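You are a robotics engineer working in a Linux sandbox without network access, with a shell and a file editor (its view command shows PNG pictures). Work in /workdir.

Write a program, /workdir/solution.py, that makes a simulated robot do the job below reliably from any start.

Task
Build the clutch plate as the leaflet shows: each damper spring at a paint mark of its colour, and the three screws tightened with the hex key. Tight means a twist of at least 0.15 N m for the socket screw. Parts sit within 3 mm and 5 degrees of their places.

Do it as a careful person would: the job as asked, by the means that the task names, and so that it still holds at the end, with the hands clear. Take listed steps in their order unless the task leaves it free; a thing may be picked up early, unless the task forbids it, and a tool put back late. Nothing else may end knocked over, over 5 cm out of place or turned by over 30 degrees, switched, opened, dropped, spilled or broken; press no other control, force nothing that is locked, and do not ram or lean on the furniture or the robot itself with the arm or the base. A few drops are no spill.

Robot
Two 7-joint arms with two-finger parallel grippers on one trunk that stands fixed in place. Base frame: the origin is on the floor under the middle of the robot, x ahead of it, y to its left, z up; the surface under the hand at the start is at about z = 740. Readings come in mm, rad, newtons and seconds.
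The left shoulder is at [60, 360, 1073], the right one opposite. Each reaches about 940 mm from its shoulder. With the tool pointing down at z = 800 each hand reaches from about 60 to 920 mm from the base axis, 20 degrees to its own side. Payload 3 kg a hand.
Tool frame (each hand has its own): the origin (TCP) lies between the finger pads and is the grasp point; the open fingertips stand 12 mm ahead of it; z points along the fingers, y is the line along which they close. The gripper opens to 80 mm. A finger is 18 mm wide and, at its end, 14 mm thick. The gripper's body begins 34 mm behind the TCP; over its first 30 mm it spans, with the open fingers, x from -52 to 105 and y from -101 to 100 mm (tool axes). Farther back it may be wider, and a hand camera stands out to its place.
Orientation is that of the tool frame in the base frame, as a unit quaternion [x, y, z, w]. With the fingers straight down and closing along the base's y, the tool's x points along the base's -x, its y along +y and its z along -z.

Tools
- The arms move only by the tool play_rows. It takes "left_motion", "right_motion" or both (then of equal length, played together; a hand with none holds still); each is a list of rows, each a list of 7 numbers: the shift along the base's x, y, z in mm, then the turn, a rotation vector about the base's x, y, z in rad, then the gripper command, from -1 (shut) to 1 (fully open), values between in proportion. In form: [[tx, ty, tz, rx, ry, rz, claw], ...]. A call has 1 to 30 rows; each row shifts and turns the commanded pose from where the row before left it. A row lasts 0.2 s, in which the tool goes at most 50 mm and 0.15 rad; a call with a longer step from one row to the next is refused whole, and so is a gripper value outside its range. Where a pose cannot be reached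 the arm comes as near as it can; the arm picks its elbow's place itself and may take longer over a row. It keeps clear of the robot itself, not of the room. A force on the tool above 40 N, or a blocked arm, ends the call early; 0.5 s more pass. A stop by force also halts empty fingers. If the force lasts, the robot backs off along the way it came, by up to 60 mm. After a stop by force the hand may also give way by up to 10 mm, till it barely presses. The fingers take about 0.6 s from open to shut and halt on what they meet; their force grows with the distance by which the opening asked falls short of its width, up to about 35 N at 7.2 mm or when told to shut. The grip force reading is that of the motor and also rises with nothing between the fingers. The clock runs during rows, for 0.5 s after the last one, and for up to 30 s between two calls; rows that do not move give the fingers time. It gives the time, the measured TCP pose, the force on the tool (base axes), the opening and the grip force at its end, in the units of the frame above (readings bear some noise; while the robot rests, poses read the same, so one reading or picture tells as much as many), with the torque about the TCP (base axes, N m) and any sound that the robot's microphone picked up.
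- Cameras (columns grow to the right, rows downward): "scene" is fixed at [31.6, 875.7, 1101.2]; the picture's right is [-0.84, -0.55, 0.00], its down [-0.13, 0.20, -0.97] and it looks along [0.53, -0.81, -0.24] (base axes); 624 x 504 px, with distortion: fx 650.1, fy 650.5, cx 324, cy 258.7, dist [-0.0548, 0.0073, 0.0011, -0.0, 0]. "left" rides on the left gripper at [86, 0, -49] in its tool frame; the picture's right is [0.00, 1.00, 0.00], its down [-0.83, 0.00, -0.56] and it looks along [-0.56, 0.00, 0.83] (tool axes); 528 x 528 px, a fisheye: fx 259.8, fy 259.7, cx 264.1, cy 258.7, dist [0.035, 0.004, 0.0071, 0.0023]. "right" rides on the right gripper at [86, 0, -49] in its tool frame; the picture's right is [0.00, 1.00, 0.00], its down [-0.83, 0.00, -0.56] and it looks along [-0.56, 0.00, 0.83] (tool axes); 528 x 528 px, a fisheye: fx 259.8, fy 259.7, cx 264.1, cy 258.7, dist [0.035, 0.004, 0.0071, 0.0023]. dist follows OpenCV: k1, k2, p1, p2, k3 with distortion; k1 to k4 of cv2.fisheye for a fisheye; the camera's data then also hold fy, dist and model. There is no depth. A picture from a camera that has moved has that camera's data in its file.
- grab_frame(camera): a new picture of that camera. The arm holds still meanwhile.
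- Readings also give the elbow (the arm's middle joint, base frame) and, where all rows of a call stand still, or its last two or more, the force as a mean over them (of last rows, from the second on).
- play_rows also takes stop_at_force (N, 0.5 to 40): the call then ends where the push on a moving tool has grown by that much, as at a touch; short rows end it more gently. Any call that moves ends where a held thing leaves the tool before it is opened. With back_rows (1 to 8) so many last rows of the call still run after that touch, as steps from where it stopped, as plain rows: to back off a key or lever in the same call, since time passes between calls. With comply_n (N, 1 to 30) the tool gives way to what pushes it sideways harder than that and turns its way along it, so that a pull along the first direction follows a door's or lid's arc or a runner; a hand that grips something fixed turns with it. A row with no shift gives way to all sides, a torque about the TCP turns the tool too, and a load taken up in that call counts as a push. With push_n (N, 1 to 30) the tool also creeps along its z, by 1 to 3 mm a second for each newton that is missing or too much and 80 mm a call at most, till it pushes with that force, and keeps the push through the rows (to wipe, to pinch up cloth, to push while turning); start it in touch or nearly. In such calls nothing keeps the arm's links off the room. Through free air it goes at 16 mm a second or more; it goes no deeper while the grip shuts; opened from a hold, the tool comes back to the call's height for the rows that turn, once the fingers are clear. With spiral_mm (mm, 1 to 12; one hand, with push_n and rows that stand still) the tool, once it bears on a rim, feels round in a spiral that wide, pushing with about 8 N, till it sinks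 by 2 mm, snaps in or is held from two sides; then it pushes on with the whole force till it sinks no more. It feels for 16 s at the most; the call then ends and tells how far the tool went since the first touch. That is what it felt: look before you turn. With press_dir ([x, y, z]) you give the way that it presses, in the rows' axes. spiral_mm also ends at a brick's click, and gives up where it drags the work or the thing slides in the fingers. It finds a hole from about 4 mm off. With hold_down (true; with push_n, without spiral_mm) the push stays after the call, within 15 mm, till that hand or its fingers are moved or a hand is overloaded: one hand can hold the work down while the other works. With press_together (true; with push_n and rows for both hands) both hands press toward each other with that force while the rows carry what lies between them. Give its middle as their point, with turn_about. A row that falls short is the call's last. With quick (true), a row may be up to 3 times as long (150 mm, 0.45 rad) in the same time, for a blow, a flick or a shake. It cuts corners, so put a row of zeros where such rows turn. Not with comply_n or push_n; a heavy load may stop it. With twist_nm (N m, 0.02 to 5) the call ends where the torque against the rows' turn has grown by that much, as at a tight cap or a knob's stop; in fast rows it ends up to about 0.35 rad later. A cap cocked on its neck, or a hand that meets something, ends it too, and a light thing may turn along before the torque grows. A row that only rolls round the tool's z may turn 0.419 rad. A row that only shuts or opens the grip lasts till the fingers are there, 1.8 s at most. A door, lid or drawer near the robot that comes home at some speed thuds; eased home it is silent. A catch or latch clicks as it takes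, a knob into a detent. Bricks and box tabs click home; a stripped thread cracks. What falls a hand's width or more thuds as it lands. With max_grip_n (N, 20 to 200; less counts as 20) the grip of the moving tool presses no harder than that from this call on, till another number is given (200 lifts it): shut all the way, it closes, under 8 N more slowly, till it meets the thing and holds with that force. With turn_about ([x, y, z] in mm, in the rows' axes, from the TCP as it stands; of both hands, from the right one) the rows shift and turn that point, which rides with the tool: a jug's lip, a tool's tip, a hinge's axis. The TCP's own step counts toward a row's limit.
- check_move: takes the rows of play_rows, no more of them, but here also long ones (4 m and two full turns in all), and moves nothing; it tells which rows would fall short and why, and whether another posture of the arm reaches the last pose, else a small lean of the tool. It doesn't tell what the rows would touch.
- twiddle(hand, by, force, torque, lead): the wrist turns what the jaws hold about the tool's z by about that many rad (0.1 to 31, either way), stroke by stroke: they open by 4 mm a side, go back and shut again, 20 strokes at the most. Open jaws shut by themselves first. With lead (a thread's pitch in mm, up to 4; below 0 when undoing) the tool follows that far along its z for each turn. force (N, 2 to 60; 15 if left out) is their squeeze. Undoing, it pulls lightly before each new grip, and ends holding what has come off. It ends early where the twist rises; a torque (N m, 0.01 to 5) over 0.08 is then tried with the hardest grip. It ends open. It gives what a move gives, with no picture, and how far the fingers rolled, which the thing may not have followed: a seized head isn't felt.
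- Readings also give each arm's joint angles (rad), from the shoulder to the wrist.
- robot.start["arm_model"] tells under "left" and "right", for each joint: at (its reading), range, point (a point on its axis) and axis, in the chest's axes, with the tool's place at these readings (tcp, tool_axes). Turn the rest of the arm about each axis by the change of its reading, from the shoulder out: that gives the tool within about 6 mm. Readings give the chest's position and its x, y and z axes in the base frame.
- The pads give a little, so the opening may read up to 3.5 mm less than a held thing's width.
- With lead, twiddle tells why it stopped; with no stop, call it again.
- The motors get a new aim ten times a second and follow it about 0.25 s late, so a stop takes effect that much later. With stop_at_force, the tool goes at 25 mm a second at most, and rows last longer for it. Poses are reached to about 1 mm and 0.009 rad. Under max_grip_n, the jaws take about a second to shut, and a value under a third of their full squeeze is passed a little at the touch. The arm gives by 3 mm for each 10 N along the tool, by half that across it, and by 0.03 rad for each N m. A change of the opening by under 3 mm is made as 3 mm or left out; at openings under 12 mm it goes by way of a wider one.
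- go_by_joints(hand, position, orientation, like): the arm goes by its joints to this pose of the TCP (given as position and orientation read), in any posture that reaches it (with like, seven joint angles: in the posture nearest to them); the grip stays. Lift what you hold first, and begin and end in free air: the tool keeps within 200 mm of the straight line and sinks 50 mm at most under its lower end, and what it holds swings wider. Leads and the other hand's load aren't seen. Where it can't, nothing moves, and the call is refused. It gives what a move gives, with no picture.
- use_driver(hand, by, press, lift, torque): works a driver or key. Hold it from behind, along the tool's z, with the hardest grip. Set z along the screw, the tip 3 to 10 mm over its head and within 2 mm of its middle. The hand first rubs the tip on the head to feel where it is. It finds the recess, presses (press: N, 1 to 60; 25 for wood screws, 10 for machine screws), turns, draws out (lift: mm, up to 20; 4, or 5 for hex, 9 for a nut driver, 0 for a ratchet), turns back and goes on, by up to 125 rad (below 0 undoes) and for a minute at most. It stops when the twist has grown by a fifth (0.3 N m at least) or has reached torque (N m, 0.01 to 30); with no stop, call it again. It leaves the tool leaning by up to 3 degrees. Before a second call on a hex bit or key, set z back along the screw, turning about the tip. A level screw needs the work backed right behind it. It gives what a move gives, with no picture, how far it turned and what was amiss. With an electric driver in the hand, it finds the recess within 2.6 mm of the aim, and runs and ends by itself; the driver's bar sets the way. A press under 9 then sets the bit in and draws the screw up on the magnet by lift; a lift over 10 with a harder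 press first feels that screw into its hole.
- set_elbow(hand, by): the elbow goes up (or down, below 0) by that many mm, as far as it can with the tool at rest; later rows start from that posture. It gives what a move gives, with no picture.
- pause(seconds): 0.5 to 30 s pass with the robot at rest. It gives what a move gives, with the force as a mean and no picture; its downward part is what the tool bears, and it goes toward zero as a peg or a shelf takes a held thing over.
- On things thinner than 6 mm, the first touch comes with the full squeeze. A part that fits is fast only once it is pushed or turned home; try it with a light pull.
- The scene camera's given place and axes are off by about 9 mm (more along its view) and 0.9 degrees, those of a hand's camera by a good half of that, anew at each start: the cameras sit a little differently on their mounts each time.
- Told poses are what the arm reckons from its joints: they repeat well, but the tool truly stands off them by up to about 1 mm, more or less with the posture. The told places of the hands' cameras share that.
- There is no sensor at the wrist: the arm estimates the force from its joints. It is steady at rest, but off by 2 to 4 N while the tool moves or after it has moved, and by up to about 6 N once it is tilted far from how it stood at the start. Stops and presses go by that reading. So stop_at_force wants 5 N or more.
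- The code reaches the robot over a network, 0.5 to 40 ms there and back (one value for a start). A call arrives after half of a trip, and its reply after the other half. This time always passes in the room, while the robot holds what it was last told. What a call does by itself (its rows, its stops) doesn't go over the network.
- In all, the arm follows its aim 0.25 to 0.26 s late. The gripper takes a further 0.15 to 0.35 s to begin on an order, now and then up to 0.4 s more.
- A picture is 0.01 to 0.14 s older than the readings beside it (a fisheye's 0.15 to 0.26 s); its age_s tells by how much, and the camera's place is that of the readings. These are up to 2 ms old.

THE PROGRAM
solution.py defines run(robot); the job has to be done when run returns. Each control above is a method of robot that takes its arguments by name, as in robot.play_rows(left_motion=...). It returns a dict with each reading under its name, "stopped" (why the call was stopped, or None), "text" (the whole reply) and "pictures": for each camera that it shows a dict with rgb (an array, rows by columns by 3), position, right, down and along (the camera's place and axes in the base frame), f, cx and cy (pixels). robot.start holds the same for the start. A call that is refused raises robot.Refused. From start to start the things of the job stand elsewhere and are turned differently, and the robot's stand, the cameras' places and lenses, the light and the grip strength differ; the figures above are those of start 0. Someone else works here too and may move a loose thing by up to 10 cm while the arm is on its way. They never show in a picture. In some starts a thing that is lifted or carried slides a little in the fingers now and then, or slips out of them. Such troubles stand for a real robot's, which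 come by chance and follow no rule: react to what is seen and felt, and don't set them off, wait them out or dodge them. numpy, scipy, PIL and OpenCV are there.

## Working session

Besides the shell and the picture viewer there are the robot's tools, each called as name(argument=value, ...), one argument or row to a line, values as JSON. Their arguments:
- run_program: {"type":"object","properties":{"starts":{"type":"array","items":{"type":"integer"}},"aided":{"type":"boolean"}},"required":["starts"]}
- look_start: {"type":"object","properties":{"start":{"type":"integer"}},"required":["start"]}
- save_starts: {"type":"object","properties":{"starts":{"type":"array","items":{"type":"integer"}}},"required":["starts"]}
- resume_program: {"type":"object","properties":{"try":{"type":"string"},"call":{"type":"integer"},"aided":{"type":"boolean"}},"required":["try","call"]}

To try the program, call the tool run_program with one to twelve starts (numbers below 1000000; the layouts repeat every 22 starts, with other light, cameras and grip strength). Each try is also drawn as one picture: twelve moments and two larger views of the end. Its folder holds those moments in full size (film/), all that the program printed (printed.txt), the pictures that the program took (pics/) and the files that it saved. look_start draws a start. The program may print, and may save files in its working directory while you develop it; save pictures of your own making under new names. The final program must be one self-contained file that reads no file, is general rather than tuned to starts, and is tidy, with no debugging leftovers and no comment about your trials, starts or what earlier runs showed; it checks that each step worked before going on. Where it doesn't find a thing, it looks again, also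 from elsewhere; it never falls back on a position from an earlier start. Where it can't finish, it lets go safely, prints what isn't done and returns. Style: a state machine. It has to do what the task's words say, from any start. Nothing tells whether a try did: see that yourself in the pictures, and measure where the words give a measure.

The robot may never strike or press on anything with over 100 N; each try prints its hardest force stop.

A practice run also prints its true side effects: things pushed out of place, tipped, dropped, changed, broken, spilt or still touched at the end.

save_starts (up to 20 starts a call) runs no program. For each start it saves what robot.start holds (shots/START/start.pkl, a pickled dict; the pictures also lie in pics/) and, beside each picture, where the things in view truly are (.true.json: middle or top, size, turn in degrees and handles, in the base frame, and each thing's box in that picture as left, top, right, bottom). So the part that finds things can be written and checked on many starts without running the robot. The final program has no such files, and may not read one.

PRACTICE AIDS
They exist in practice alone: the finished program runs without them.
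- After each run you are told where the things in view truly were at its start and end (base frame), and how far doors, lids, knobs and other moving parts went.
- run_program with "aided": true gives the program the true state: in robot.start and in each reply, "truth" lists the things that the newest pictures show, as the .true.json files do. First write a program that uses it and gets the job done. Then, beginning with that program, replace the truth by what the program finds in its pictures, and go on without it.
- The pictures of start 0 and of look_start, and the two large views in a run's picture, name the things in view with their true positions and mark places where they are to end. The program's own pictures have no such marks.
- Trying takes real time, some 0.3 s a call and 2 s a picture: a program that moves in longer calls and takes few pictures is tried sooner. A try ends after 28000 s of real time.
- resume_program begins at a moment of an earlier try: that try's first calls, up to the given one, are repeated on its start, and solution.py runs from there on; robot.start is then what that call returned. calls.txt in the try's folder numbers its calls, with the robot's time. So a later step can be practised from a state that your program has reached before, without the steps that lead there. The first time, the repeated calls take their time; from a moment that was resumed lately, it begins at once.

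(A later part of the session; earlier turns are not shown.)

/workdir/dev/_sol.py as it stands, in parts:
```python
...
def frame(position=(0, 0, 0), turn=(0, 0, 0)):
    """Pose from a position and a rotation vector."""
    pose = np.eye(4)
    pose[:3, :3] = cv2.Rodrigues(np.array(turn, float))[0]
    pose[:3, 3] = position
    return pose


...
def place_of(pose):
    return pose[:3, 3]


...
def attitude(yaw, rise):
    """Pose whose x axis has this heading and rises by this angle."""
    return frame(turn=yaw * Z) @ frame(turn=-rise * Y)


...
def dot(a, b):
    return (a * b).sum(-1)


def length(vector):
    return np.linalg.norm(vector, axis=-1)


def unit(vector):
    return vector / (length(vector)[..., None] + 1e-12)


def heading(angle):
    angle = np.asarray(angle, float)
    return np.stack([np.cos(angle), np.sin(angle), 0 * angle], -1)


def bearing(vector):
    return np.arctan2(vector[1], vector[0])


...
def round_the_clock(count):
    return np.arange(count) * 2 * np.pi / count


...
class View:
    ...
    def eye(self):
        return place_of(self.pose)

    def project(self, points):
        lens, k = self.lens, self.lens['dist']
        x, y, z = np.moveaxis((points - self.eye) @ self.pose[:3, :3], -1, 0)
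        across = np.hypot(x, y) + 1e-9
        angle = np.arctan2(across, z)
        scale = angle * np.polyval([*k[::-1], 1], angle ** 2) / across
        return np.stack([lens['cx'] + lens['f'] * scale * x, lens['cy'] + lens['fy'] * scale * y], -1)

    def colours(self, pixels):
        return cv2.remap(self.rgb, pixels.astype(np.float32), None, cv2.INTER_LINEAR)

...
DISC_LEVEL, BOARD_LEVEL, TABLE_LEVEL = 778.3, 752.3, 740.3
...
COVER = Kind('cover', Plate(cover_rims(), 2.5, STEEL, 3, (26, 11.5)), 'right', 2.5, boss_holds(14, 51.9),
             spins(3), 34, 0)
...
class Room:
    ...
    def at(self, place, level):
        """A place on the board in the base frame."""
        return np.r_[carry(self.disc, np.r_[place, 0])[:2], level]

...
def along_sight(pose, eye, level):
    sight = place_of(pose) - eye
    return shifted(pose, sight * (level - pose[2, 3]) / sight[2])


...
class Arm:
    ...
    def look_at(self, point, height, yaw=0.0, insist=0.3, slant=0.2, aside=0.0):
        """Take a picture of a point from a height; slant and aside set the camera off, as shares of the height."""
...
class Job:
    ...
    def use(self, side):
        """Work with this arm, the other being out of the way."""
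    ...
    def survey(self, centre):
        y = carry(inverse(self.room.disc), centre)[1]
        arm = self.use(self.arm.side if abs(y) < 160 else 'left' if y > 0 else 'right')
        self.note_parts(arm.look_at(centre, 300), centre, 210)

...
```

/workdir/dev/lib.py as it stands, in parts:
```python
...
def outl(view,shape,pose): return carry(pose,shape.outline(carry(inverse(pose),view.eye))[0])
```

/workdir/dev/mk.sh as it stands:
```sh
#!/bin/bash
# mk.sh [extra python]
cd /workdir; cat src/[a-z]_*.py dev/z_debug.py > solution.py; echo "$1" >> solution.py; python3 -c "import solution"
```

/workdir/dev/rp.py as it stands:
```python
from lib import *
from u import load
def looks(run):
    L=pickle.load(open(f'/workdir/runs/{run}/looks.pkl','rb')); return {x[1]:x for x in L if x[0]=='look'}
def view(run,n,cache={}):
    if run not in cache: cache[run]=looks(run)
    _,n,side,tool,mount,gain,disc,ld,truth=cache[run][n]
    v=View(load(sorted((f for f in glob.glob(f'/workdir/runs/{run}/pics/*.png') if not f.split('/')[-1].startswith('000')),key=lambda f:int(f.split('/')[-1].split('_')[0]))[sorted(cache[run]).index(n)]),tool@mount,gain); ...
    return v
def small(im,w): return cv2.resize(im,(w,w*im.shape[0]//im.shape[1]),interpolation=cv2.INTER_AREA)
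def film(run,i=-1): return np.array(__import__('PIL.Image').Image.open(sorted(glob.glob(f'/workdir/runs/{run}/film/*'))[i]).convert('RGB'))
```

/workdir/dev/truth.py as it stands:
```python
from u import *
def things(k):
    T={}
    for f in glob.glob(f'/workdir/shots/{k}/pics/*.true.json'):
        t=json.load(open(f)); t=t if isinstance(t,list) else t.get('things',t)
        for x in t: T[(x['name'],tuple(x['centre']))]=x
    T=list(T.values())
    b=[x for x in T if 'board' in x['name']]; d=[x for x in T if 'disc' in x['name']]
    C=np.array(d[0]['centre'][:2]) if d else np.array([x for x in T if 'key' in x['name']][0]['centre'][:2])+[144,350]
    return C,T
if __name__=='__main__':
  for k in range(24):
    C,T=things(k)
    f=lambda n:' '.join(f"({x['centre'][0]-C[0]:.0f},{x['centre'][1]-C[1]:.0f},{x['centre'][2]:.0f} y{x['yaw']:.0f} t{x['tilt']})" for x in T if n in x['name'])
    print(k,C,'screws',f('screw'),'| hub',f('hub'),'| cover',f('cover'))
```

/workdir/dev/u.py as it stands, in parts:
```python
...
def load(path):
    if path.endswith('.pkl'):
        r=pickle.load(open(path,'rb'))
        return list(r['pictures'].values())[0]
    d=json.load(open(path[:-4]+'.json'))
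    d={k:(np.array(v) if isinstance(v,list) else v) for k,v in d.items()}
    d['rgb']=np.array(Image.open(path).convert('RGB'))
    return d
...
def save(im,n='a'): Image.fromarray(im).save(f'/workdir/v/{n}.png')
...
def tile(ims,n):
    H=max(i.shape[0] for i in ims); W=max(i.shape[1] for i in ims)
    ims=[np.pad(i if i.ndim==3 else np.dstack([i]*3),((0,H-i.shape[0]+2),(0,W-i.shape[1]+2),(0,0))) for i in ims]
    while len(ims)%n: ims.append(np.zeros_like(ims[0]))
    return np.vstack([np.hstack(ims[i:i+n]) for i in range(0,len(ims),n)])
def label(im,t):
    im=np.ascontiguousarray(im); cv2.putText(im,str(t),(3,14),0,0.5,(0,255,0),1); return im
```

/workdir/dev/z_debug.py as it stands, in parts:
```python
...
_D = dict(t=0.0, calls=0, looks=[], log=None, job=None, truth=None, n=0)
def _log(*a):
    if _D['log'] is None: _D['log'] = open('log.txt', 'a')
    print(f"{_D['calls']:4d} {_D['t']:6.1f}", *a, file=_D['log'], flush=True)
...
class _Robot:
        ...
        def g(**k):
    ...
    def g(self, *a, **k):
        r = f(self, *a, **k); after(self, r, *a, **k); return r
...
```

View /workdir/v/a.png

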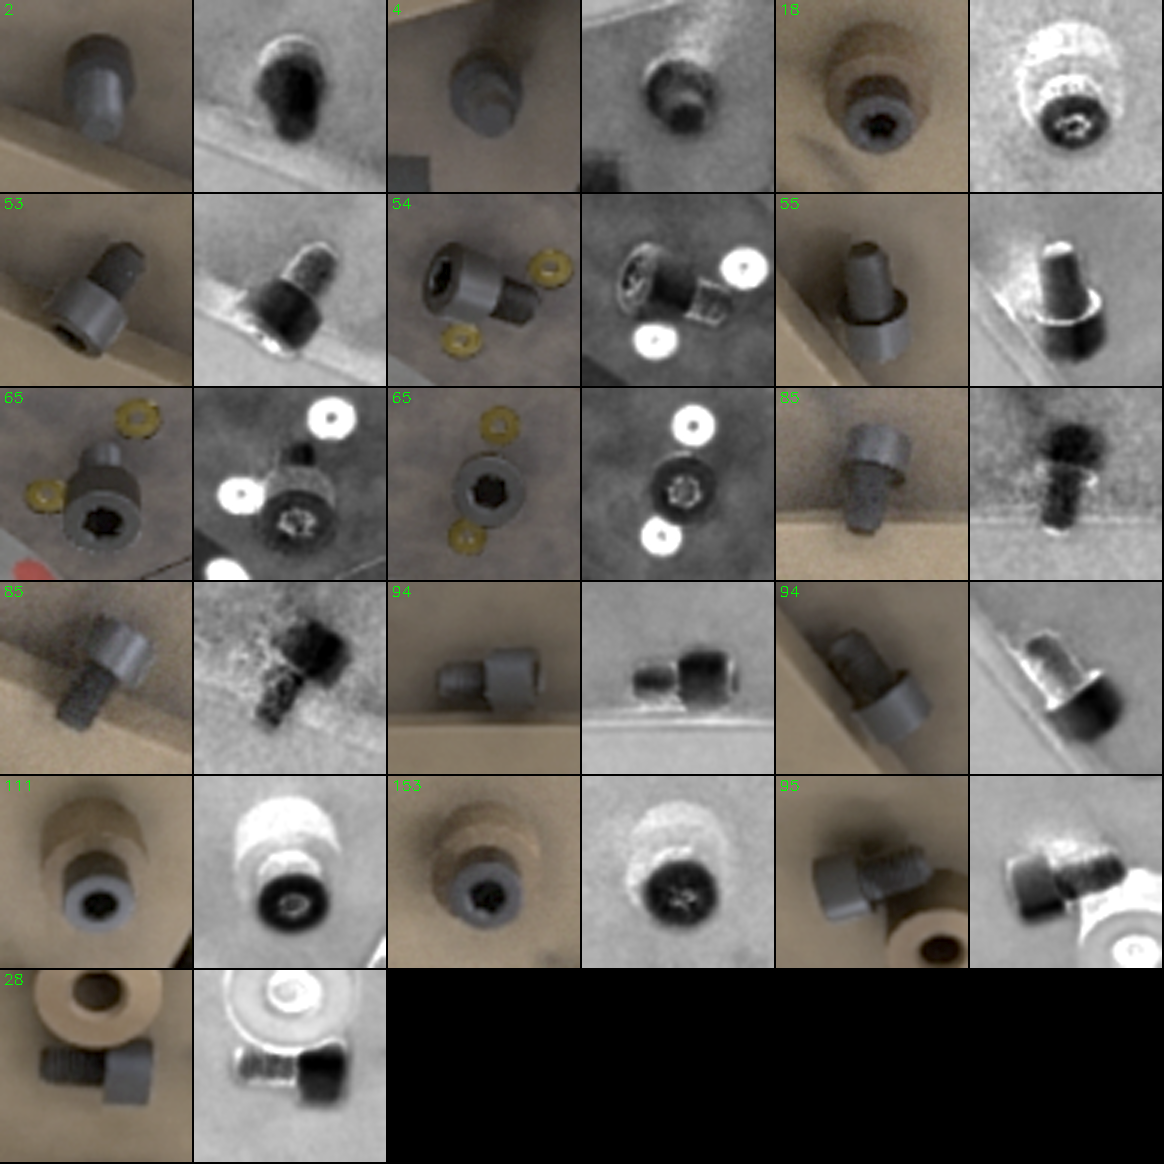

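View /workdir/v/b.png

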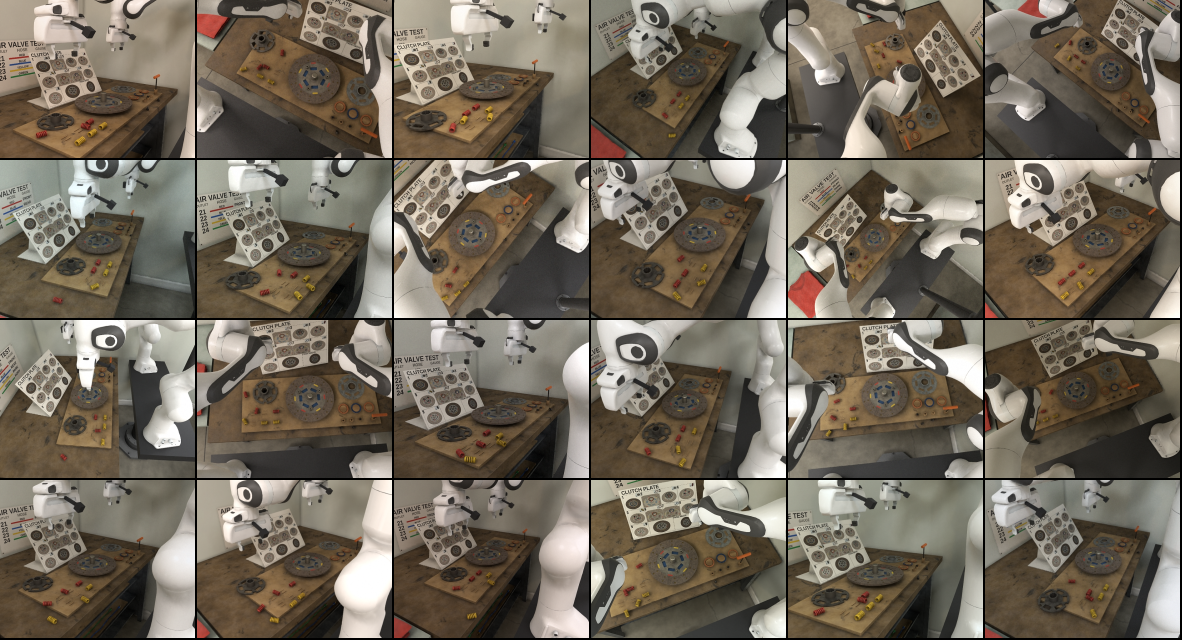

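```bash
cd /workdir/dev; cat > t28.py <<'E'
from rp import *
from numpy.lib.stride_tricks import sliding_window_view
C=pickle.load(open('cases.pkl','rb'))
def sphere(n):
    k=np.arange(n); return [attitude(2.39996*i, np.arcsin(1-2*i/(n-1))) for i in k]
TURNS=sphere(260)
class Sc(Rod):
    def __init__(s): super().__init__((-10,2,3.9),(2,10,6.5))
    def outline(s,eye):
        p,n=super().outline(eye)
        if SOCKET and eye[0]>0.45*length(eye):
            A=s.AROUND[::2]; q=10*X+3.2*A; sight=unit(eye-q); m=np.cross(np.cross(X,A),sight); m=unit(m*np.sign(dot(m,A))[:,None])
            p,n=np.vstack([p,q]),np.vstack([n,m])
        return p,n
SOCKET=1
def feat(name,g):  # g: directional derivative of log colours per mm
    if name[0]=='s': r=g@np.float32((1,0,-float(name[1:]))); 
    if name=='abs': r=np.hypot(g.mean(-1)*0.6,g[...,0]-g[...,2])
    if name=='max': L=g.mean(-1); r=np.maximum(np.maximum(0.5*L,-0.2*L),g@np.float32((1,0,-0.9)))
    return r
def search(views,shape,centre,F,half=9,step=0.6,c=0.03,bias=0.15):
    ticks=np.arange(-half,half+.1,1.0); places=np.stack(np.meshgrid(ticks,ticks,np.arange(-12,12.1,1.5)),-1).reshape(-1,3)
    pre=[]; W=int(22/step); R=int(13/step)
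    for v in views:
        s=unit(v.eye-centre); a=unit(np.cross(s,X+0.1*Y)); axes=np.c_[a,np.cross(s,a)]
        t=np.arange(-W-R,W+R+1)*step
        lg=np.log(v.colours(v.project(centre+t[:,None,None]*axes[:,0]+t[None,:,None]*axes[:,1]))+8)
        gx,gy=[ndimage.gaussian_filter(lg,(1.1,1.1,0),order=o)/step for o in ((1,0,0),(0,1,0))]
        resp=[]
        for w in heading(round_the_clock(16)):
            r=feat(F,w[0]*gx+w[1]*gy); o=np.abs(feat(F,-w[1]*gx+w[0]*gy)) if F[0]=='s' else np.maximum(feat(F,-w[1]*gx+w[0]*gy),feat(F,w[1]*gx-w[0]*gy))
            resp.append(r/(np.hypot(r,1.5*o)+c)-bias)
        D=length(v.eye-centre)
        cells=((places@axes)*(D/(D-places@s))[:,None]/step).round().astype(int)+W
        pre.append((v,axes,sliding_window_view(np.float32(resp),(2*W+1,2*W+1),(1,2)),np.clip(cells,0,2*W)))
    best=[]
    for T in TURNS:
        sc=0; n=0
        for v,axes,win,cells in pre:
            p,m=shape.outline((v.eye-centre)@T[:3,:3]); B=T[:3,:3].T@axes
            ij=(p@B/step).round().astype(int)+R; k=(bearing((m@B).T)*8/np.pi).round().astype(int)%16
            sc=sc+win[k,ij[:,0],ij[:,1]].sum(0)[cells[:,0],cells[:,1]]; n+=len(p)
        j=sc.argmax(); best.append((sc[j]/n+bias,sc[j]/len(views),frame(centre+places[j])@T))
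    return max(best,key=lambda b:b[1])
if __name__=='__main__':
    seen=set(); U=[]
    for i,c in enumerate(C):
        t=c['truth']; key=(c['run'],t and tuple(t['centre']))
        if t and key not in seen and t['centre'][2]!=763: seen.add(key); U.append((i,c))
    sh=Sc()
    for F in sys.argv[1:]:
        out=[]; t0=time.time()
        for i,c in U:
            t=c['truth']; ctr=along_sight(c['rough'],c['views'][0].eye,t['centre'][2]+2)
            q,s,p=search(c['views'][:2],sh,place_of(ctr),F)
            out.append(f"{i}:{q:.2f}/{length(place_of(p)-t['centre']):.1f}/{90-np.degrees(np.arcsin(p[2,0]*.99999))-t['tilt']:.0f}")
        print(F,round(time.time()-t0),' '.join(out))
E
python3 t28.py s0.5 s0.7 abs max
```

```text
s0.5 11 2:0.67/2.2/-0 4:0.63/0.9/-0 13:0.46/7.6/-30 17:0.47/9.3/-63 28:0.58/3.9/-27 53:0.71/1.2/-6 54:0.58/2.5/-22 55:0.49/9.0/-77 58:0.66/1.4/-20 64:0.78/1.3/-10 65:0.70/2.5/0 85:0.62/1.1/24 94:0.62/10.6/47 95:0.54/3.7/-32
s0.7 11 2:0.67/1.0/-0 4:0.64/0.9/-0 13:0.44/7.6/-30 17:0.45/6.7/-29 28:0.56/3.9/-34 53:0.66/1.2/-6 54:0.52/2.5/-22 55:0.62/3.6/18 58:0.64/2.7/-10 64:0.73/1.7/-10 65:0.63/2.5/0 85:0.61/1.1/14 94:0.59/1.0/37 95:0.63/2.2/27
abs 13 2:0.63/2.7/-170 4:0.64/10.2/-159 13:0.65/6.6/-48 17:0.63/9.1/-63 28:0.63/3.9/-27 53:0.67/1.4/-12 54:0.63/6.6/-25 55:0.63/5.5/-33 58:0.66/2.1/-30 64:0.77/1.3/-10 65:0.66/5.9/48 85:0.58/4.0/-56 94:0.60/4.2/-22 95:0.60/1.0/-28
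max 12 2:0.59/2.7/-170 4:0.66/0.9/-0 13:0.52/9.3/-39 17:0.52/5.6/-19 28:0.59/3.9/-27 53:0.65/1.4/-12 54:0.59/1.4/-22 55:0.55/5.5/-33 58:0.69/1.3/-20 64:0.75/1.3/-10 65:0.68/2.5/0 85:0.52/5.4/-56 94:0.56/4.2/-22 95:0.56/3.8/-28
```

```bash
cd /workdir/dev; cat > t29.py <<'E'
from t28 import *
import t28
sh=Sc(); ims=[]
for i in (58,28,95,54,53):
    c=C[i]; t=c['truth']; t28.TURNS=[attitude(y,np.radians(90-t['tilt'])) for y in round_the_clock(72)]
    q,s,p=search(c['views'][:2],sh,np.array(t['centre'],float),'s0.7',3)
    print(i,q,place_of(p)-t['centre'],t['size'],[np.degrees(np.arccos(unit(v.eye-place_of(p))@p[:3,0])).round() for v in c['views']],np.degrees(np.arccos(unit(c['views'][0].eye-place_of(p))@unit(c['views'][1].eye-place_of(p)))))
    for v in c['views'][:3]:
        s=unit(v.eye-place_of(p)); a=unit(p[:3,0]-s*(s@p[:3,0])); b=np.cross(s,a); tt=np.arange(-150,151)/10
        px=v.project(place_of(p)+tt[None,:200+101,None]*a+tt[35:-35,None,None]*b).astype(np.float32)
        im=gam(np.clip(cv2.remap(v.rgb,px,None,cv2.INTER_CUBIC)*1.6,0,255).astype(np.uint8),0.9)
        for o in outl(v,sh,p):
            d=o-v.eye; o=v.eye+d*((place_of(p)-v.eye)@s/(d@s))-place_of(p); x,y=int(150+10*o@a),int(115+10*o@b); im[y:y+2,x:x+2]=(0,255,0)
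        ims.append(label(im,i))
save(tile(ims,4))
E
python3 t29.py
```

```text
58 0.6188994 [0. 0. 0.] [13.0, 13.0, 20.0] [np.float64(85.0), np.float64(62.0), np.float64(89.0)] 26.889122851094605
28 0.70173895 [0. 0. 0.] [13.0, 13.0, 20.0] [np.float64(85.0), np.float64(94.0)] 26.324904747555937
95 0.62004435 [0.  1.  1.5] [13.0, 13.0, 20.0] [np.float64(99.0), np.float64(102.0), np.float64(97.0)] 37.18341578058091
54 0.5580948 [-1.   0.   1.5] [13.0, 13.0, 20.0] [np.float64(76.0), np.float64(58.0), np.float64(13.0)] 29.44242772320514
53 0.66780984 [ 1.   1.  -1.5] [13.0, 13.0, 20.0] [np.float64(50.0), np.float64(69.0), np.float64(73.0)] 26.908533021767468
```

View /workdir/v/a.png

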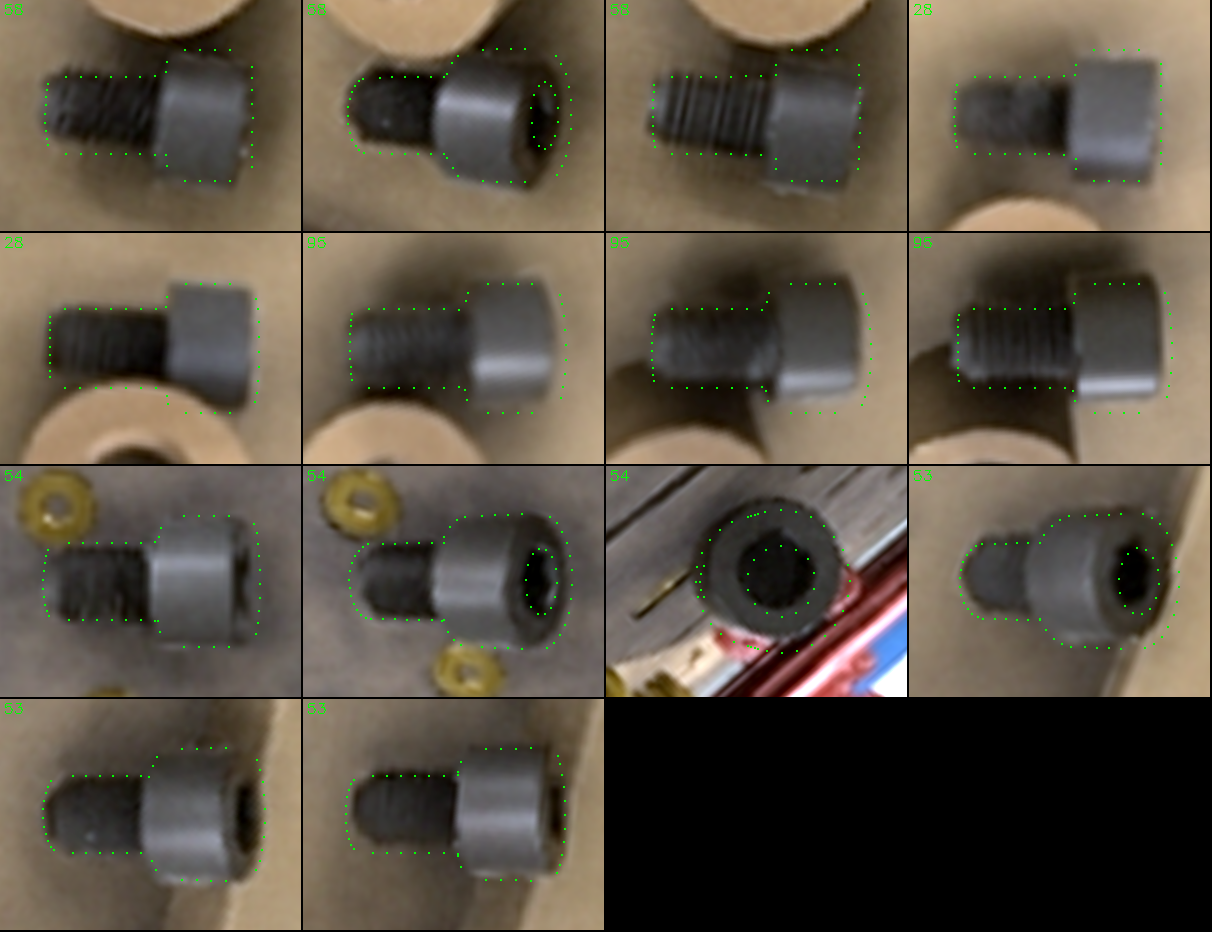

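```bash
cd /workdir/runs; grep -v -E "fit screw|dark|spot" 014_start5/log.txt | awk '$1>=200 && $1<=330' | cut -c1-210
```

```text
 200  314.1   look right [652.   46.3 889.3] w 31.2 
 201  315.7   travel right [603.8  53.3 849. ] yaw 29 tilt 0 [ 0.6  0.7  0.   1.7 -0.   0.8  0.2]
 203  316.7   look right [603.6  53.3 848.6] w 31.2 
 203  316.7   MISSED the screw is not where it was seen
 204  319.7   travel right [ 636.8 -223.7  860. ] yaw 0 tilt 0 [ 0.2  0.4 -0.   2.1  0.   0.6  0.2]
 206  320.8   look right [ 636.5 -224.2  859.5] w 31.2 
 207  322.3   travel right [ 583.2 -221.   823.3] yaw 29 tilt 0 [ 0.3  0.4 -0.   2.2  0.   0.5 -0.2]
 209  323.3   look right [ 583.1 -220.8  823.1] w 31.2 
 209  323.3   aim screw [ 579.5 -221.1  756.6] axis [-176.1   25.4] cost 11.3 hold 43 slant 9 truth [([579.0, -222.0, 758.0], 74)]
 209  323.3 STATE pick screw 14
 210  344.5   grip right 24 -> 24.4
 211  345.9   travel right [ 572.7 -221.6  800.4] yaw 4 tilt 9 [ 0.3  0.4 -0.1  2.4 -0.   0.2  0.2]
 213  346.9   look right [ 572.6 -221.4  800.1] w 24.4 
 213  346.9   aim screw [ 579.7 -221.4  757.2] axis [-177.8   15.5] cost 12.2 hold 43 slant 19 truth [([579.0, -222.0, 758.0], 74)]
 213  346.9   grip right 24 -> 24.4
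 215  362.6   feel [ 571.  -221.7  767.6] off [ 0.4 -0.3  0.3] F [0.2, -0.9, 1.5] w 24.4
 216  363.7   grip right 0 -> 12.0
 219  365.6   look right [ 570.5 -221.3  797. ] w 12.0 truth-load [-1.  -0.   0.8] y45.0 t74
 219  365.6 STATE place screw 14
 222  372.1   travel right [432.8 108.5 814.1] yaw 90 tilt 56 [ 1.2  1.1 -0.2  1.1 -0.3  1.8 -0.5]
 224  373.1   look right [432.8 108.5 813.6] w 12.0 truth-load [ 0.2 -0.3  1.2] y104.0 t1
 225  375.7    ! play_rows stopped in row 10 (right hand): the force on the tool changed by as much as was asked; the []
 225  375.7   feel [432.8 108.5 795.1] off [-0.1  0.2  5.3] F [0.1, -1.1, 2.8] w 12.0
 226  376.9   grip right 24.2 -> 24.0
 227  377.8 STATE find screw 14
 229  403.8   travel right [492.9  97.5 890.6] yaw 0 tilt 0 [ 0.8  0.5 -0.   1.9  0.   0.8  0.8]
 231  404.8   look right [492.6  97.9 890.6] w 24.0 
 232  406.3   travel right [443.2 101.7 849. ] yaw 29 tilt 0 [ 0.9  0.5  0.   2.  -0.   0.6  0.4]
 234  407.4   look right [443.5 101.6 848.6] w 24.0 
 234  407.4   aim screw [434.3 102.4 789. ] axis [-154.8   80. ] cost 0.9 hold 6 slant 0 truth [([433.0, 101.0, 790.0], 0)]
 234  407.4 STATE pick screw 14
 235  411.9   grip right 24 -> 24.0
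 236  412.8   travel right [433.4 101.9 833.9] yaw 25 tilt 0 [ 0.9  0.5  0.   2.1 -0.   0.6  0.5]
 238  413.8   look right [433.4 101.9 833.6] w 24.0 
 238  413.8   aim screw [432.7 101.8 790.3] axis [-156.    89.7] cost 0.2 hold 0 slant 0 truth [([433.0, 101.0, 790.0], 0)]
 238  413.8   grip right 24 -> 24.0
 240  419.0   feel [432.7 101.8 803.3] off [ 0.4  0.  -0.6] F [0.0, -0.4, 1.1] w 24.0
 241  420.3   grip right 0 -> 12.0
 244  422.2   look right [432.9 101.7 832.9] w 12.0 truth-load [ 0.4 -0.6 -0.5] y105.0 t0
 244  422.2 STATE place screw 14
 247  429.2   travel right [581.3   9.9 823.7] yaw 180 tilt 0 [ 0.6  0.6  0.   1.9 -0.   0.7 -2.5]
 249  430.2   look right [581.4  10.1 823.4] w 12.0 truth-load [ 0.2 -0.1 -0. ] y-100.0 t0
 249  430.2    fit MARKS [249] q=0.65 [547.   70.7 778.3] d [0.3 0.2 0. ] deg [ 0.  0. -0.]
 251  432.7    ! play_rows stopped in row 4 (right hand): the force on the tool changed by as much as was asked; the  []
 251  432.7   feel [581.5  10.1 812.2] off [-0.2 -0.1  0.3] F [-0.5, 0.9, 0.3] w 12.0
 252  433.6   grip right 18.2 -> 18.0
 253  434.5 STATE run_down screw 14
 255  435.5   look right [581.3  10.3 842.2] w 18.0 
 256  436.8   grip right 22 -> 22.0
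 257  437.6   travel right [581.5  10.1 835.3] yaw -180 tilt 0 [ 0.6  0.6  0.   1.9 -0.   0.7 -2.5]
 258  438.9   feel [581.5  10.1 815.3] off [0.1 0.6 0.2] F [0.1, -0.5, 1.9] w 22.0
 259  439.8   grip right 0 -> 12.0
 260  442.7   turn 4.5 off [ 0.4 -0.2  0.1] z 814.5 F [1.8, -2.7, 3.5] M [0.07, 0.1, 0.02] w 12.0 q7 1.506
 261  443.8   grip right 22 -> 22.0
 262  446.7   turn -4.5 off [-0.8  0.5 -0.3] z 814.1 F [0.3, 0.1, 0.3] M [0.05, 0.06, -0.18] w 22.0 q7 -2.513
 263  447.8   grip right 0 -> 12.4
 264  450.7   turn 4.5 off [ 0.5 -0.9 -0.2] z 813.3 F [1.2, -2.8, 3.0] M [0.14, 0.06, 0.01] w 12.4 q7 1.513
 265  451.8   grip right 22 -> 22.4
 266  454.8   turn -4.5 off [ 0.4  0.9 -0.5] z 813.0 F [2.1, -0.4, 0.8] M [0.09, 0.28, -0.06] w 22.4 q7 -2.519
 267  455.9   grip right 0 -> 12.0
 268  458.8   turn 4.5 off [ 0.5 -0.5 -0.3] z 812.3 F [1.8, -2.9, 2.8] M [0.17, 0.15, -0.01] w 12.0 q7 1.504
 269  460.3   grip right 22 -> 22.0
 270  463.2   turn -4.5 off [ 0.2  0.5 -1.6] z 811.0 F [1.0, -0.1, 1.0] M [0.12, 0.16, -0.04] w 22.0 q7 -2.519
 271  464.3   grip right 0 -> 12.0
 272  467.3   turn 4.5 off [ 0.3 -0.5 -1.4] z 810.3 F [2.4, -1.5, 1.0] M [-0.04, -0.01, 0.04] w 12.0 q7 1.511
 273  468.4   grip right 22 -> 21.6
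 274  471.4   turn -4.5 off [ 0.1  0.3 -1. ] z 810.7 F [-0.1, -1.0, -1.1] M [0.23, 0.0, 0.07] w 21.6 q7 -2.513
 275  472.5   grip right 0 -> 12.4
 276  475.4   turn 4.5 off [ 0.4 -0.4 -1.1] z 809.7 F [3.0, -4.4, 0.7] M [0.1, 0.24, -0.07] w 12.4 q7 1.503
 277  476.7   grip right 22 -> 22.4
 278  479.6   turn -4.5 off [ 0.2  0.1 -1.3] z 809.5 F [0.1, -0.3, 1.2] M [0.24, 0.09, -0.02] w 22.4 q7 -2.512
 279  480.7   grip right 0 -> 12.4
 280  483.6   turn 4.5 off [ 0.3 -0.3 -1.6] z 808.3 F [2.2, -2.8, 0.7] M [0.02, 0.15, -0.03] w 12.0 q7 1.501
 281  485.3    ! play_rows stopped in row 6 (right hand): the force on the tool changed by as much as was asked; the  []
 281  485.3   feel [581.5  10.1 815.9] off [ 0.3 -0.3 -7.6] F [0.9, -0.9, 0.4] w 12.0
 282  486.4   grip right 22 -> 22.0
 285  488.3   look right [581.5   9.8 838.5] w 22.0 
 285  488.3 STATE next_step screw 13
 285  488.3 STATE find screw 13
 287  509.3   travel right [655.3  82.1 889. ] yaw 0 tilt 0 [ 0.7  0.8 -0.   1.3  0.   1.   0.6]
 289  510.3   look right [655.3  82.7 888.8] w 22.0 
 290  511.9   travel right [603.8  87.8 849. ] yaw 29 tilt 0 [ 0.7  0.7 -0.   1.6  0.   0.8  0.2]
 292  512.9   look right [603.4  87.8 848.7] w 22.0 
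 292  512.9   aim screw [596.3  85.5 781.5] axis [ 47.4 -61.8] cost 19.9 hold 105 slant 5 truth []
 292  512.9 STATE pick screw 13
 293  516.7   grip right 20 -> 19.2
 296  519.6   travel right [594.2  84.5 827.1] yaw 56 tilt 5 [ 0.8  0.8 -0.   1.6 -0.1  0.8 -0.2]
 298  520.6   look right [594.  85. 827.] w 19.2 
 298  520.6   aim screw [596.3  85.5 781.4] axis [ 46.2 -61.6] cost 19.8 hold 105 slant 5 truth []
 298  520.6   grip right 20 -> 19.2
 300  524.6   feel [594.2  84.5 795.1] off [-0.1  0.2 -0.4] F [-1.2, -1.3, 1.8] w 19.2
 301  525.7   grip right 0 -> 0.0
 302  526.8   grip right 20 -> 20.0
 302  526.8 TROUBLE the jaws did not close rightly on the screw
 302  526.8 STATE recover screw 13
 304  529.4 STATE find screw 13
 306  545.9   travel right [655.3  83.6 889. ] yaw 0 tilt 0 [ 0.6  0.8  0.   1.3 -0.   1.   0.7]
 308  546.9   look right [655.5  83.6 888.8] w 20.0 
 309  548.5   travel right [603.8  87.8 849. ] yaw 29 tilt 0 [ 0.7  0.7 -0.   1.6  0.   0.8  0.2]
 311  549.5   look right [603.7  87.8 849.1] w 20.0 
 311  549.5   MISSED the screw cannot be grasped there
 312  555.4   travel right [ 425.1 -142.2  851.3] yaw 0 tilt 0 [ 0.6  0.1 -0.1  2.6  0.   0.4  0.5]
 314  556.4   look right [ 425.1 -142.6  851.3] w 20.0 
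 317  560.5   travel right [ 372.3 -133.7  811.3] yaw 59 tilt 0 [ 0.6  0.2 -0.   2.8 -0.   0.2 -0.4]
 319  561.5   look right [ 371.9 -133.5  811.2] w 20.0 
 319  561.5   MISSED the screw is not where it was seen
 320  566.0   travel right [568.3  31.1 889. ] yaw 0 tilt 0 [ 0.7  0.5 -0.   1.9 -0.   0.8  0.7]
 322  567.0   look right [568.7  30.8 889.1] w 20.0 
 323  568.6   travel right [513.8  36.8 849. ] yaw 29 tilt 0 [ 0.7  0.5  0.   2.  -0.   0.6  0.2]
 325  569.6   look right [513.8  37.1 848.4] w 20.0 
 325  569.6   MISSED the screw cannot be grasped there
 326  573.5   travel right [556.3  47.6 889. ] yaw 0 tilt 0 [ 0.7  0.5 -0.   1.9  0.   0.8  0.7]
 328  574.5   look right [556.1  47.8 888.9] w 20.0 
 329  576.1   travel right [512.3  36.8 849. ] yaw 29 tilt 0 [ 0.7  0.5  0.   2.  -0.   0.6  0.2]
```

```bash
cd /workdir/runs; grep -v -E "fit screw|dark|spot" 014_start0/log.txt | awk '$1>=128 && $1<=245' | cut -c1-210
```

```text
 129  226.8   travel right [ 363.9 -204.1  824.9] yaw -61 tilt 11 [ 0.4  0.   0.1  2.8 -0.3  0.5  1.9]
 131  227.8   look right [ 363.6 -203.9  825.1] w 21.9 
 131  227.8   aim screw [ 357.3 -197.9  750.7] axis [-55.6 -89.7] cost 23.0 hold 105 slant 30 truth [([357.0, -198.0, 750.0], 180)]
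 131  227.8 STATE pick screw 14
 132  244.3   grip right 20 -> 19.0
 135  251.8   travel right [ 352.8 -196.7  795.8] yaw 164 tilt 30 [ 0.2  0.1  0.3  2.8 -2.   0.4 -0.4]
 137  252.8   look right [ 352.8 -196.3  795.5] w 19.0 
 137  252.8   aim screw [ 357.2 -198.1  750.5] axis [108.2 -89.7] cost 23.5 hold 103 slant 15 truth [([357.0, -198.0, 750.0], 180)]
 137  252.8   grip right 20 -> 19.0
 140  271.8   travel right [ 354.8 -198.5  796.5] yaw 8 tilt 15 [-0.2  0.2  0.5  2.7 -2.   0.1  2.1]
 142  274.0   feel [ 354.8 -198.5  764.5] off [ 0.2  0.6 -0.1] F [0.7, 1.3, 0.1] w 19.0
 143  275.1   grip right 0 -> 5.3
 146  277.1   look right [ 355.  -198.2  794.6] w 5.3 truth-load [-0.2 -0.1 -0.7] y-167.0 t180
 146  277.1 STATE place screw 14
 149  286.1   travel right [ 583.3 -132.9  788.7] yaw 46 tilt 38 [ 0.5  0.8 -0.1  1.5 -0.1  1.4 -0.3]
 151  287.1   look right [ 583.3 -132.6  788.5] w 5.3 truth-load [ 0.5 -0.5  0.7] y-127.0 t127
 152  290.0    ! play_rows stopped in row 10 (right hand): the force on the tool changed by as much as was asked; the []
 152  290.0   feel [ 583.3 -132.9  769.7] off [0.1 0.4 2.2] F [-1.2, 1.4, 0.1] w 5.3
 153  290.9   grip right 19.3 -> 19.2
 154  291.8 STATE find screw 14
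 156  309.9   travel right [558.9  44.3 891.3] yaw 0 tilt 0 [ 0.7  0.5 -0.   1.9  0.   0.8  0.7]
 158  310.9   look right [558.7  44.3 891.3] w 19.2 
 159  312.4   travel right [500.1  44.9 851.3] yaw 29 tilt 0 [ 0.7  0.5  0.   2.  -0.   0.6  0.3]
 161  313.4   look right [500.2  45.2 851.4] w 19.2 
 161  313.4   MISSED the screw cannot be grasped there
 162  316.7   travel right [413.5 -25.8 853.6] yaw 0 tilt 0 [ 0.8  0.2 -0.   2.4  0.   0.5  0.7]
 164  317.7   look right [413.6 -25.8 853.4] w 19.2 
 165  319.3   travel right [356.2 -26.7 813.6] yaw 29 tilt 0 [ 0.8  0.3  0.1  2.6 -0.   0.3  0.4]
 167  320.3   look right [356.3 -26.9 813.3] w 19.2 
 167  320.3   aim screw [358.9 -35.9 749.9] axis [ 18.1 -89.7] cost 22.5 hold 105 slant 30 truth [([359.0, -36.0, 750.0], 180)]
 167  320.3 STATE pick screw 14
 168  343.1   grip right 20 -> 19.2
 171  349.4   travel right [354.3 -36.5 794.9] yaw -172 tilt 30 [ 1.9  0.6 -0.8  2.7  0.1 -0.3 -2.1]
 173  350.4   look right [353.8 -36.4 795. ] w 19.2 
 173  350.4   aim screw [358.9 -35.9 750.3] axis [ -1.5 -89.7] cost 22.3 hold 105 slant 30 truth [([359.0, -36.0, 750.0], 180)]
 173  350.4   grip right 20 -> 19.2
 176  377.1   travel right [363.6 -36.  795.3] yaw -2 tilt 30 [0.6 0.4 0.1 2.3 0.4 0.9 0.4]
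 178  379.3   feel [363.6 -36.  763.3] off [ 0.   0.4 -0.2] F [-1.4, 2.1, 0.2] w 19.2
 179  380.4   grip right 0 -> 5.3
 182  382.3   look right [363.7 -35.9 792.7] w 5.3 truth-load [-0.1 -0.2  0.2] y147.0 t179
 182  382.3 STATE place screw 14
 185  389.8   travel right [ 584.  -219.9  790.1] yaw -180 tilt 23 [ 0.2  0.6  0.   1.9  0.1  1.  -3. ]
 187  390.8   look right [ 583.7 -219.9  790.2] w 5.3 truth-load [ 0.8 -0.1 -0.7] y-45.0 t128
 188  393.2    ! play_rows stopped in row 9 (right hand): the force on the tool changed by as much as was asked; the  []
 188  393.2   feel [ 584.  -219.9  771.1] off [ 0.  -0.5  5.3] F [-3.0, 1.0, -0.5] w 5.1
 189  394.1   grip right 19.3 -> 19.0
 190  395.0 STATE find screw 14
 192  423.0   travel right [633.9  44.3 891.3] yaw 0 tilt 0 [ 0.6  0.7 -0.   1.6  0.   0.9  0.6]
 194  424.0   look right [634.3  44.2 891.6] w 19.0 
 195  425.6   travel right [579.6  44.9 851.3] yaw 29 tilt 0 [ 0.7  0.6 -0.   1.8  0.   0.7  0.2]
 197  426.6   look right [579.   45.  851.2] w 19.0 
 197  426.6   MISSED the screw is not where it was seen
 198  429.5   travel right [548.4  60.8 891.3] yaw 0 tilt 0 [ 0.7  0.5 -0.   1.8  0.   0.8  0.7]
 200  430.5   look right [548.5  60.9 891.2] w 19.0 
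 201  432.1   travel right [489.6  61.4 851.3] yaw 29 tilt 0 [ 0.8  0.5  0.   2.  -0.   0.6  0.3]
 203  433.1   look right [489.6  61.3 851.2] w 19.0 
 203  433.1   MISSED the screw cannot be grasped there
 204  438.2   travel right [557.4  45.8 891.3] yaw 0 tilt 0 [ 0.7  0.5 -0.   1.9  0.   0.8  0.7]
 206  439.2   look right [557.3  45.4 891.5] w 19.0 
 207  440.8   travel right [500.1  44.9 851.3] yaw 29 tilt 0 [ 0.7  0.5  0.   2.  -0.   0.6  0.3]
 209  441.8   look right [500.5  44.4 850.7] w 19.0 
 209  441.8   MISSED the screw cannot be grasped there
 210  445.4   travel right [587.4  29.3 891.3] yaw 0 tilt 0 [ 0.6  0.5 -0.   1.8  0.   0.8  0.6]
 212  446.4   look right [587.3  29.  891.1] w 19.0 
 213  448.0   travel right [531.6  26.9 851.3] yaw 29 tilt 0 [ 0.7  0.5 -0.   2.   0.   0.7  0.2]
 215  449.0   look right [531.4  26.9 851.8] w 19.0 
 215  449.0   aim screw [537.3  17.8 785.4] axis [-174.4  -11.5] cost 16.7 hold 67 slant 12 truth []
 215  449.0 STATE pick screw 14
 216  454.5   grip right 24 -> 24.1
 219  457.6   travel right [529.6  17.  825.3] yaw 6 tilt 12 [ 0.8  0.5 -0.1  2.1 -0.2  0.3  0.7]
 221  458.6   look right [529.6  17.5 825.2] w 24.1 
 221  458.6   MISSED the screw is not where it was seen
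 221  458.6 TROUBLE the screw is not where it was seen
 221  458.6 STATE recover screw 14
 223  461.3 STATE find screw 14
 224  492.8   travel right [555.9 110.3 891.3] yaw 0 tilt 0 [ 0.8  0.6 -0.   1.7  0.   0.9  0.7]
 226  493.8   look right [556.2 110.1 890.9] w 24.1 
 227  495.4   travel right [500.1 113.9 851.3] yaw 29 tilt 0 [ 0.8  0.6  0.   1.8 -0.   0.7  0.3]
 229  496.4   look right [500.4 113.5 851.6] w 24.1 
 229  496.4   MISSED the screw is not where it was seen
 230  498.8   travel right [558.9  44.3 891.3] yaw 0 tilt 0 [ 0.7  0.5 -0.   1.9  0.   0.8  0.7]
 232  499.8   look right [558.8  44.  891.3] w 24.1 
 233  501.4   travel right [500.1  43.4 851.3] yaw 29 tilt 0 [ 0.7  0.5  0.   2.  -0.   0.6  0.3]
 235  502.4   look right [500.6  43.8 851.6] w 24.1 
 235  502.4   aim screw [503.8  32.1 789. ] axis [95.4 72.2] cost 3.1 hold 13 slant 8 truth []
 235  502.4 STATE pick screw 14
 235  502.4   grip right 24 -> 24.1
 238  510.9   travel right [503.5  35.2 835.9] yaw 95 tilt 8 [ 0.8  0.5 -0.   2.  -0.1  0.7 -0.8]
 240  511.9   look right [503.2  35.2 836.3] w 24.1 
 240  511.9   MISSED the screw is not where it was seen
 240  511.9 TROUBLE the screw is not where it was seen
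 240  511.9 STATE recover screw 14
 242  514.6 STATE find screw 14
 243  547.4   travel right [585.9 129.8 891.3] yaw 0 tilt 0 [ 0.7  0.7  0.   1.5 -0.   1.   0.8]
 245  548.4   look right [585.8 129.8 891.1] w 24.1 
```

```bash
cd /workdir/dev; python3 - <<'E'
from truth import *
for k in range(22):
    C,T=things(k)
    print(k,C,' '.join(f"({x['centre'][0]-C[0]:.0f},{x['centre'][1]-C[1]:.0f},{x['centre'][2]:.0f} t{x['tilt']})" for x in T if 'screw' in x['name'] and x['centre'][2]!=763))
E
grep -v -E "fit screw|dark|spot" ../runs/014_start0/log.txt | awk '$1>=36 && $1<=112' | grep -v -E "travel|STATE" | cut -c1-170 | head -50
```

```text
0 [547.  70.] (-188,-106,750 t180) (-190,-268,750 t180)
1 [447. -80.] (-195,-233,746 t75)
2 [747. -30.] (-195,-256,746 t74)
3 [497.  70.] (-186,-204,750 t180) (-180,-265,747 t90)
4 [497.  70.] (-125,-219,758 t89) (-161,-280,758 t89)
5 [547.  70.] (-182,-117,749 t43) (-186,-207,746 t89) (-123,-280,758 t89)
6 [697. -80.] (-171,-179,758 t89)
7 [497.  70.] (-179,-158,750 t125) (-197,-321,746 t75)
8 [497.  20.] (-177,-99,750 t121)
9 [497. -80.] (-194,-202,746 t89) (-199,-256,746 t89)
10 [497. -80.] (-183,-128,750 t180) (-181,-187,746 t89)
11 [597.  20.] (-180,-207,746 t74) (-130,-241,758 t89)
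12 [497.  70.] (-185,-283,750 t180)
13 [447. -80.] (-181,-165,747 t90) (-183,-242,746 t74)
14 [547. -30.] (-179,-291,750 t125)
15 [497.  20.] (-187,-164,750 t180)
16 [547.  20.] (-194,-206,746 t74) (-181,-266,746 t89)
17 [547.  70.] (-183,-192,746 t85)
18 [597.  20.] (-168,-171,758 t89)
19 [547.  20.] (-180,-227,750 t123)
20 [547. -30.] (-186,-122,750 t180)
21 [547. -30.] (-189,-181,750 t180)
  36   53.8   look right [ 401.  -151.2  838.2] w 80.1 
  36   53.8   aim screw [ 404.1 -158.1  772.1] axis [ 23.5 -68.8] cost 20.1 hold 105 slant 10 truth [([405.0, -158.0, 763.0], 0)]
  37   68.0   grip right 20 -> 20.1
  42   71.9   look right [ 403.2 -157.7  817.7] w 20.1 
  42   71.9   aim screw [ 403.9 -158.2  772.6] axis [ 25.4 -69. ] cost 20.1 hold 105 slant 9 truth [([405.0, -158.0, 763.0], 0)]
  42   71.9   grip right 20 -> 20.1
  44   85.8   feel [ 403.6 -158.3  786.4] off [0.  0.1 0.6] F [-1.4, -0.3, 0.0] w 20.1
  45   86.9   grip right 0 -> 0.0
  46   88.2   grip right 20 -> 20.1
  46   88.2 TROUBLE the jaws did not close rightly on the screw
  52  103.2   look right [ 458.4 -149.9  878.2] w 20.1 
  56  106.6   look right [ 400.4 -151.   838.5] w 20.1 
  56  106.6   aim screw [ 407.5 -156.5  761.4] axis [-152.3   70.6] cost 6.2 hold 25 slant 1 truth [([405.0, -158.0, 763.0], 0)]
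  57  111.2   grip right 24 -> 24.0
  62  119.0   look right [ 405.7 -157.2  808.6] w 24.0 
  62  119.0   aim screw [ 407.6 -156.5  761.3] axis [-151.3   71. ] cost 8.6 hold 28 slant 1 truth [([405.0, -158.0, 763.0], 0)]
  62  119.0   grip right 24 -> 24.0
  64  123.3   feel [ 410.8 -154.7  776.1] off [-0.3 -0.2  0.5] F [-0.6, -1.0, -0.8] w 24.0
  65  124.4   grip right 0 -> 12.2
  68  126.3   look right [ 410.6 -154.6  806.1] w 12.2 truth-load [-2.4 -1.7  1.6] y-90.0 t0
  73  134.5   look right [575.  125.3 825.2] w 12.2 truth-load [2.5 2.3 2.6] y103.0 t19
  73  134.5    fit MARKS [73] q=0.36 [546.1  70.1 778.3] d [-0.4 -0.   0. ] deg [0. 0. 0.]
  75  136.6   feel [574.6 125.2 813.5] off [ 0.3 -0.  -0.4] F [0.0, 0.4, -0.6] w 12.2
  76  137.7   grip right 18.2 -> 18.2
  79  139.6   look right [574.9 124.9 843.2] w 18.2 
  80  140.9   grip right 22 -> 22.3
  83  147.2   feel [582.  132.6 815.3] off [-0.  -0.   0.7] F [0.1, 0.3, -1.6] w 22.3
  84  148.1   grip right 0 -> 0.0
  85  151.0   turn 4.5 off [ 0.1 -0.3  0.3] z 814.7 F [-1.3, 0.8, -1.7] M [-0.25, -0.08, -0.27] w 0.0 q7 1.587
  86  152.1   grip right 22 -> 21.9
  87  155.0   turn -4.5 off [-0.5  0.3 -0.3] z 814.1 F [-2.5, 0.3, -1.3] M [0.07, -0.2, -0.09] w 21.9 q7 -2.536
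  88  155.9   grip right 0 -> 0.0
  89  158.8   turn 4.5 off [-0.5  0.4 -0.4] z 813.1 F [-0.2, 1.1, -1.5] M [-0.17, 0.06, -0.14] w 0.0 q7 1.583
  90  159.9   grip right 22 -> 21.9
  91  162.8   turn -4.5 off [-0.7  0.9 -0.7] z 812.8 F [0.2, 0.9, -0.7] M [-0.19, 0.03, -0.34] w 21.9 q7 -2.536
  92  163.9   grip right 0 -> 0.0
  93  166.8   turn 4.5 off [ 0.1 -0.7 -0.9] z 811.7 F [-1.0, 0.2, -1.4] M [-0.24, 0.2, -0.05] w 0.0 q7 1.571
  94  167.9   grip right 22 -> 21.9
  95  170.8   turn -4.5 off [ 0.1 -0.3 -0.9] z 811.7 F [-0.5, 1.7, -0.6] M [-0.24, -0.01, -0.27] w 21.9 q7 -2.531
  96  171.9   grip right 0 -> 0.0
  97  174.8   turn 4.5 off [ 0.3  0.1 -1.3] z 810.4 F [-1.5, -0.2, -1.6] M [-0.18, 0.0, -0.21] w 0.0 q7 1.576
  98  176.1   grip right 22 -> 21.9
  99  179.0   turn -4.5 off [-0.6  0.4 -0.7] z 811.0 F [-1.6, 0.4, -0.8] M [-0.12, -0.09, -0.12] w 21.9 q7 -2.539
 100  180.1   grip right 0 -> 0.0
 101  183.0   turn 4.5 off [-0.9  0.3 -1.7] z 809.1 F [-1.3, 0.9, -0.3] M [-0.22, -0.1, -0.09] w 0.0 q7 1.578
 102  184.1   grip right 22 -> 21.9
 103  187.2   turn -4.5 off [ 0.4 -0.7 -1.5] z 809.3 F [-0.6, -0.2, -1.7] M [-0.2, 0.03, -0.05] w 21.9 q7 -2.541
 104  188.3   grip right 0 -> 0.0
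 105  191.2   turn 4.5 off [-0.5  0.9 -2.2] z 807.7 F [-1.1, -0.2, -2.3] M [-0.08, 0.08, -0.08] w 0.0 q7 1.574
 106  192.9   feel [582.  132.6 815.9] off [-0.2 -0.  -1.6] F [-1.1, 0.4, -2.9] w 0.0
```

```bash
cd /workdir; cat > dev/hook_collect.txt <<'E'
def HOOK(job, state):
    if state.__name__ == 'calibrate': job.arms['left'].disc = job.room.disc
    if state.__name__ == 'next_step':
        arm = job.use('right'); job.todo = job.todo[-5:]
        job.survey(job.room.at((-70, -240), BOARD_LEVEL))
        job.room.loose = [p for p in job.room.loose if p.kind is COVER]
        T = [t for t in _D['truth'] if 'screw' in t['name']]
        T = [t for t in T if t['centre'][2] != 763] + [t for t in T if t['centre'][2] == 763][:1]
        for t in T:
            _log('SCREW', t['centre'], t['tilt'])
            c = np.array(t['centre'], float)
            for h, sl, a in ((140, 0.2, 0), (100, 0.5, 0.7), (100, 0.5, -0.7)):
                try: arm.look_at(c, h, 0, 0.6, sl, a)
                except Missed: pass
        return None
    return state
E
dev/mk.sh "$(cat dev/hook_collect.txt)"
```

```text
(no output)
```

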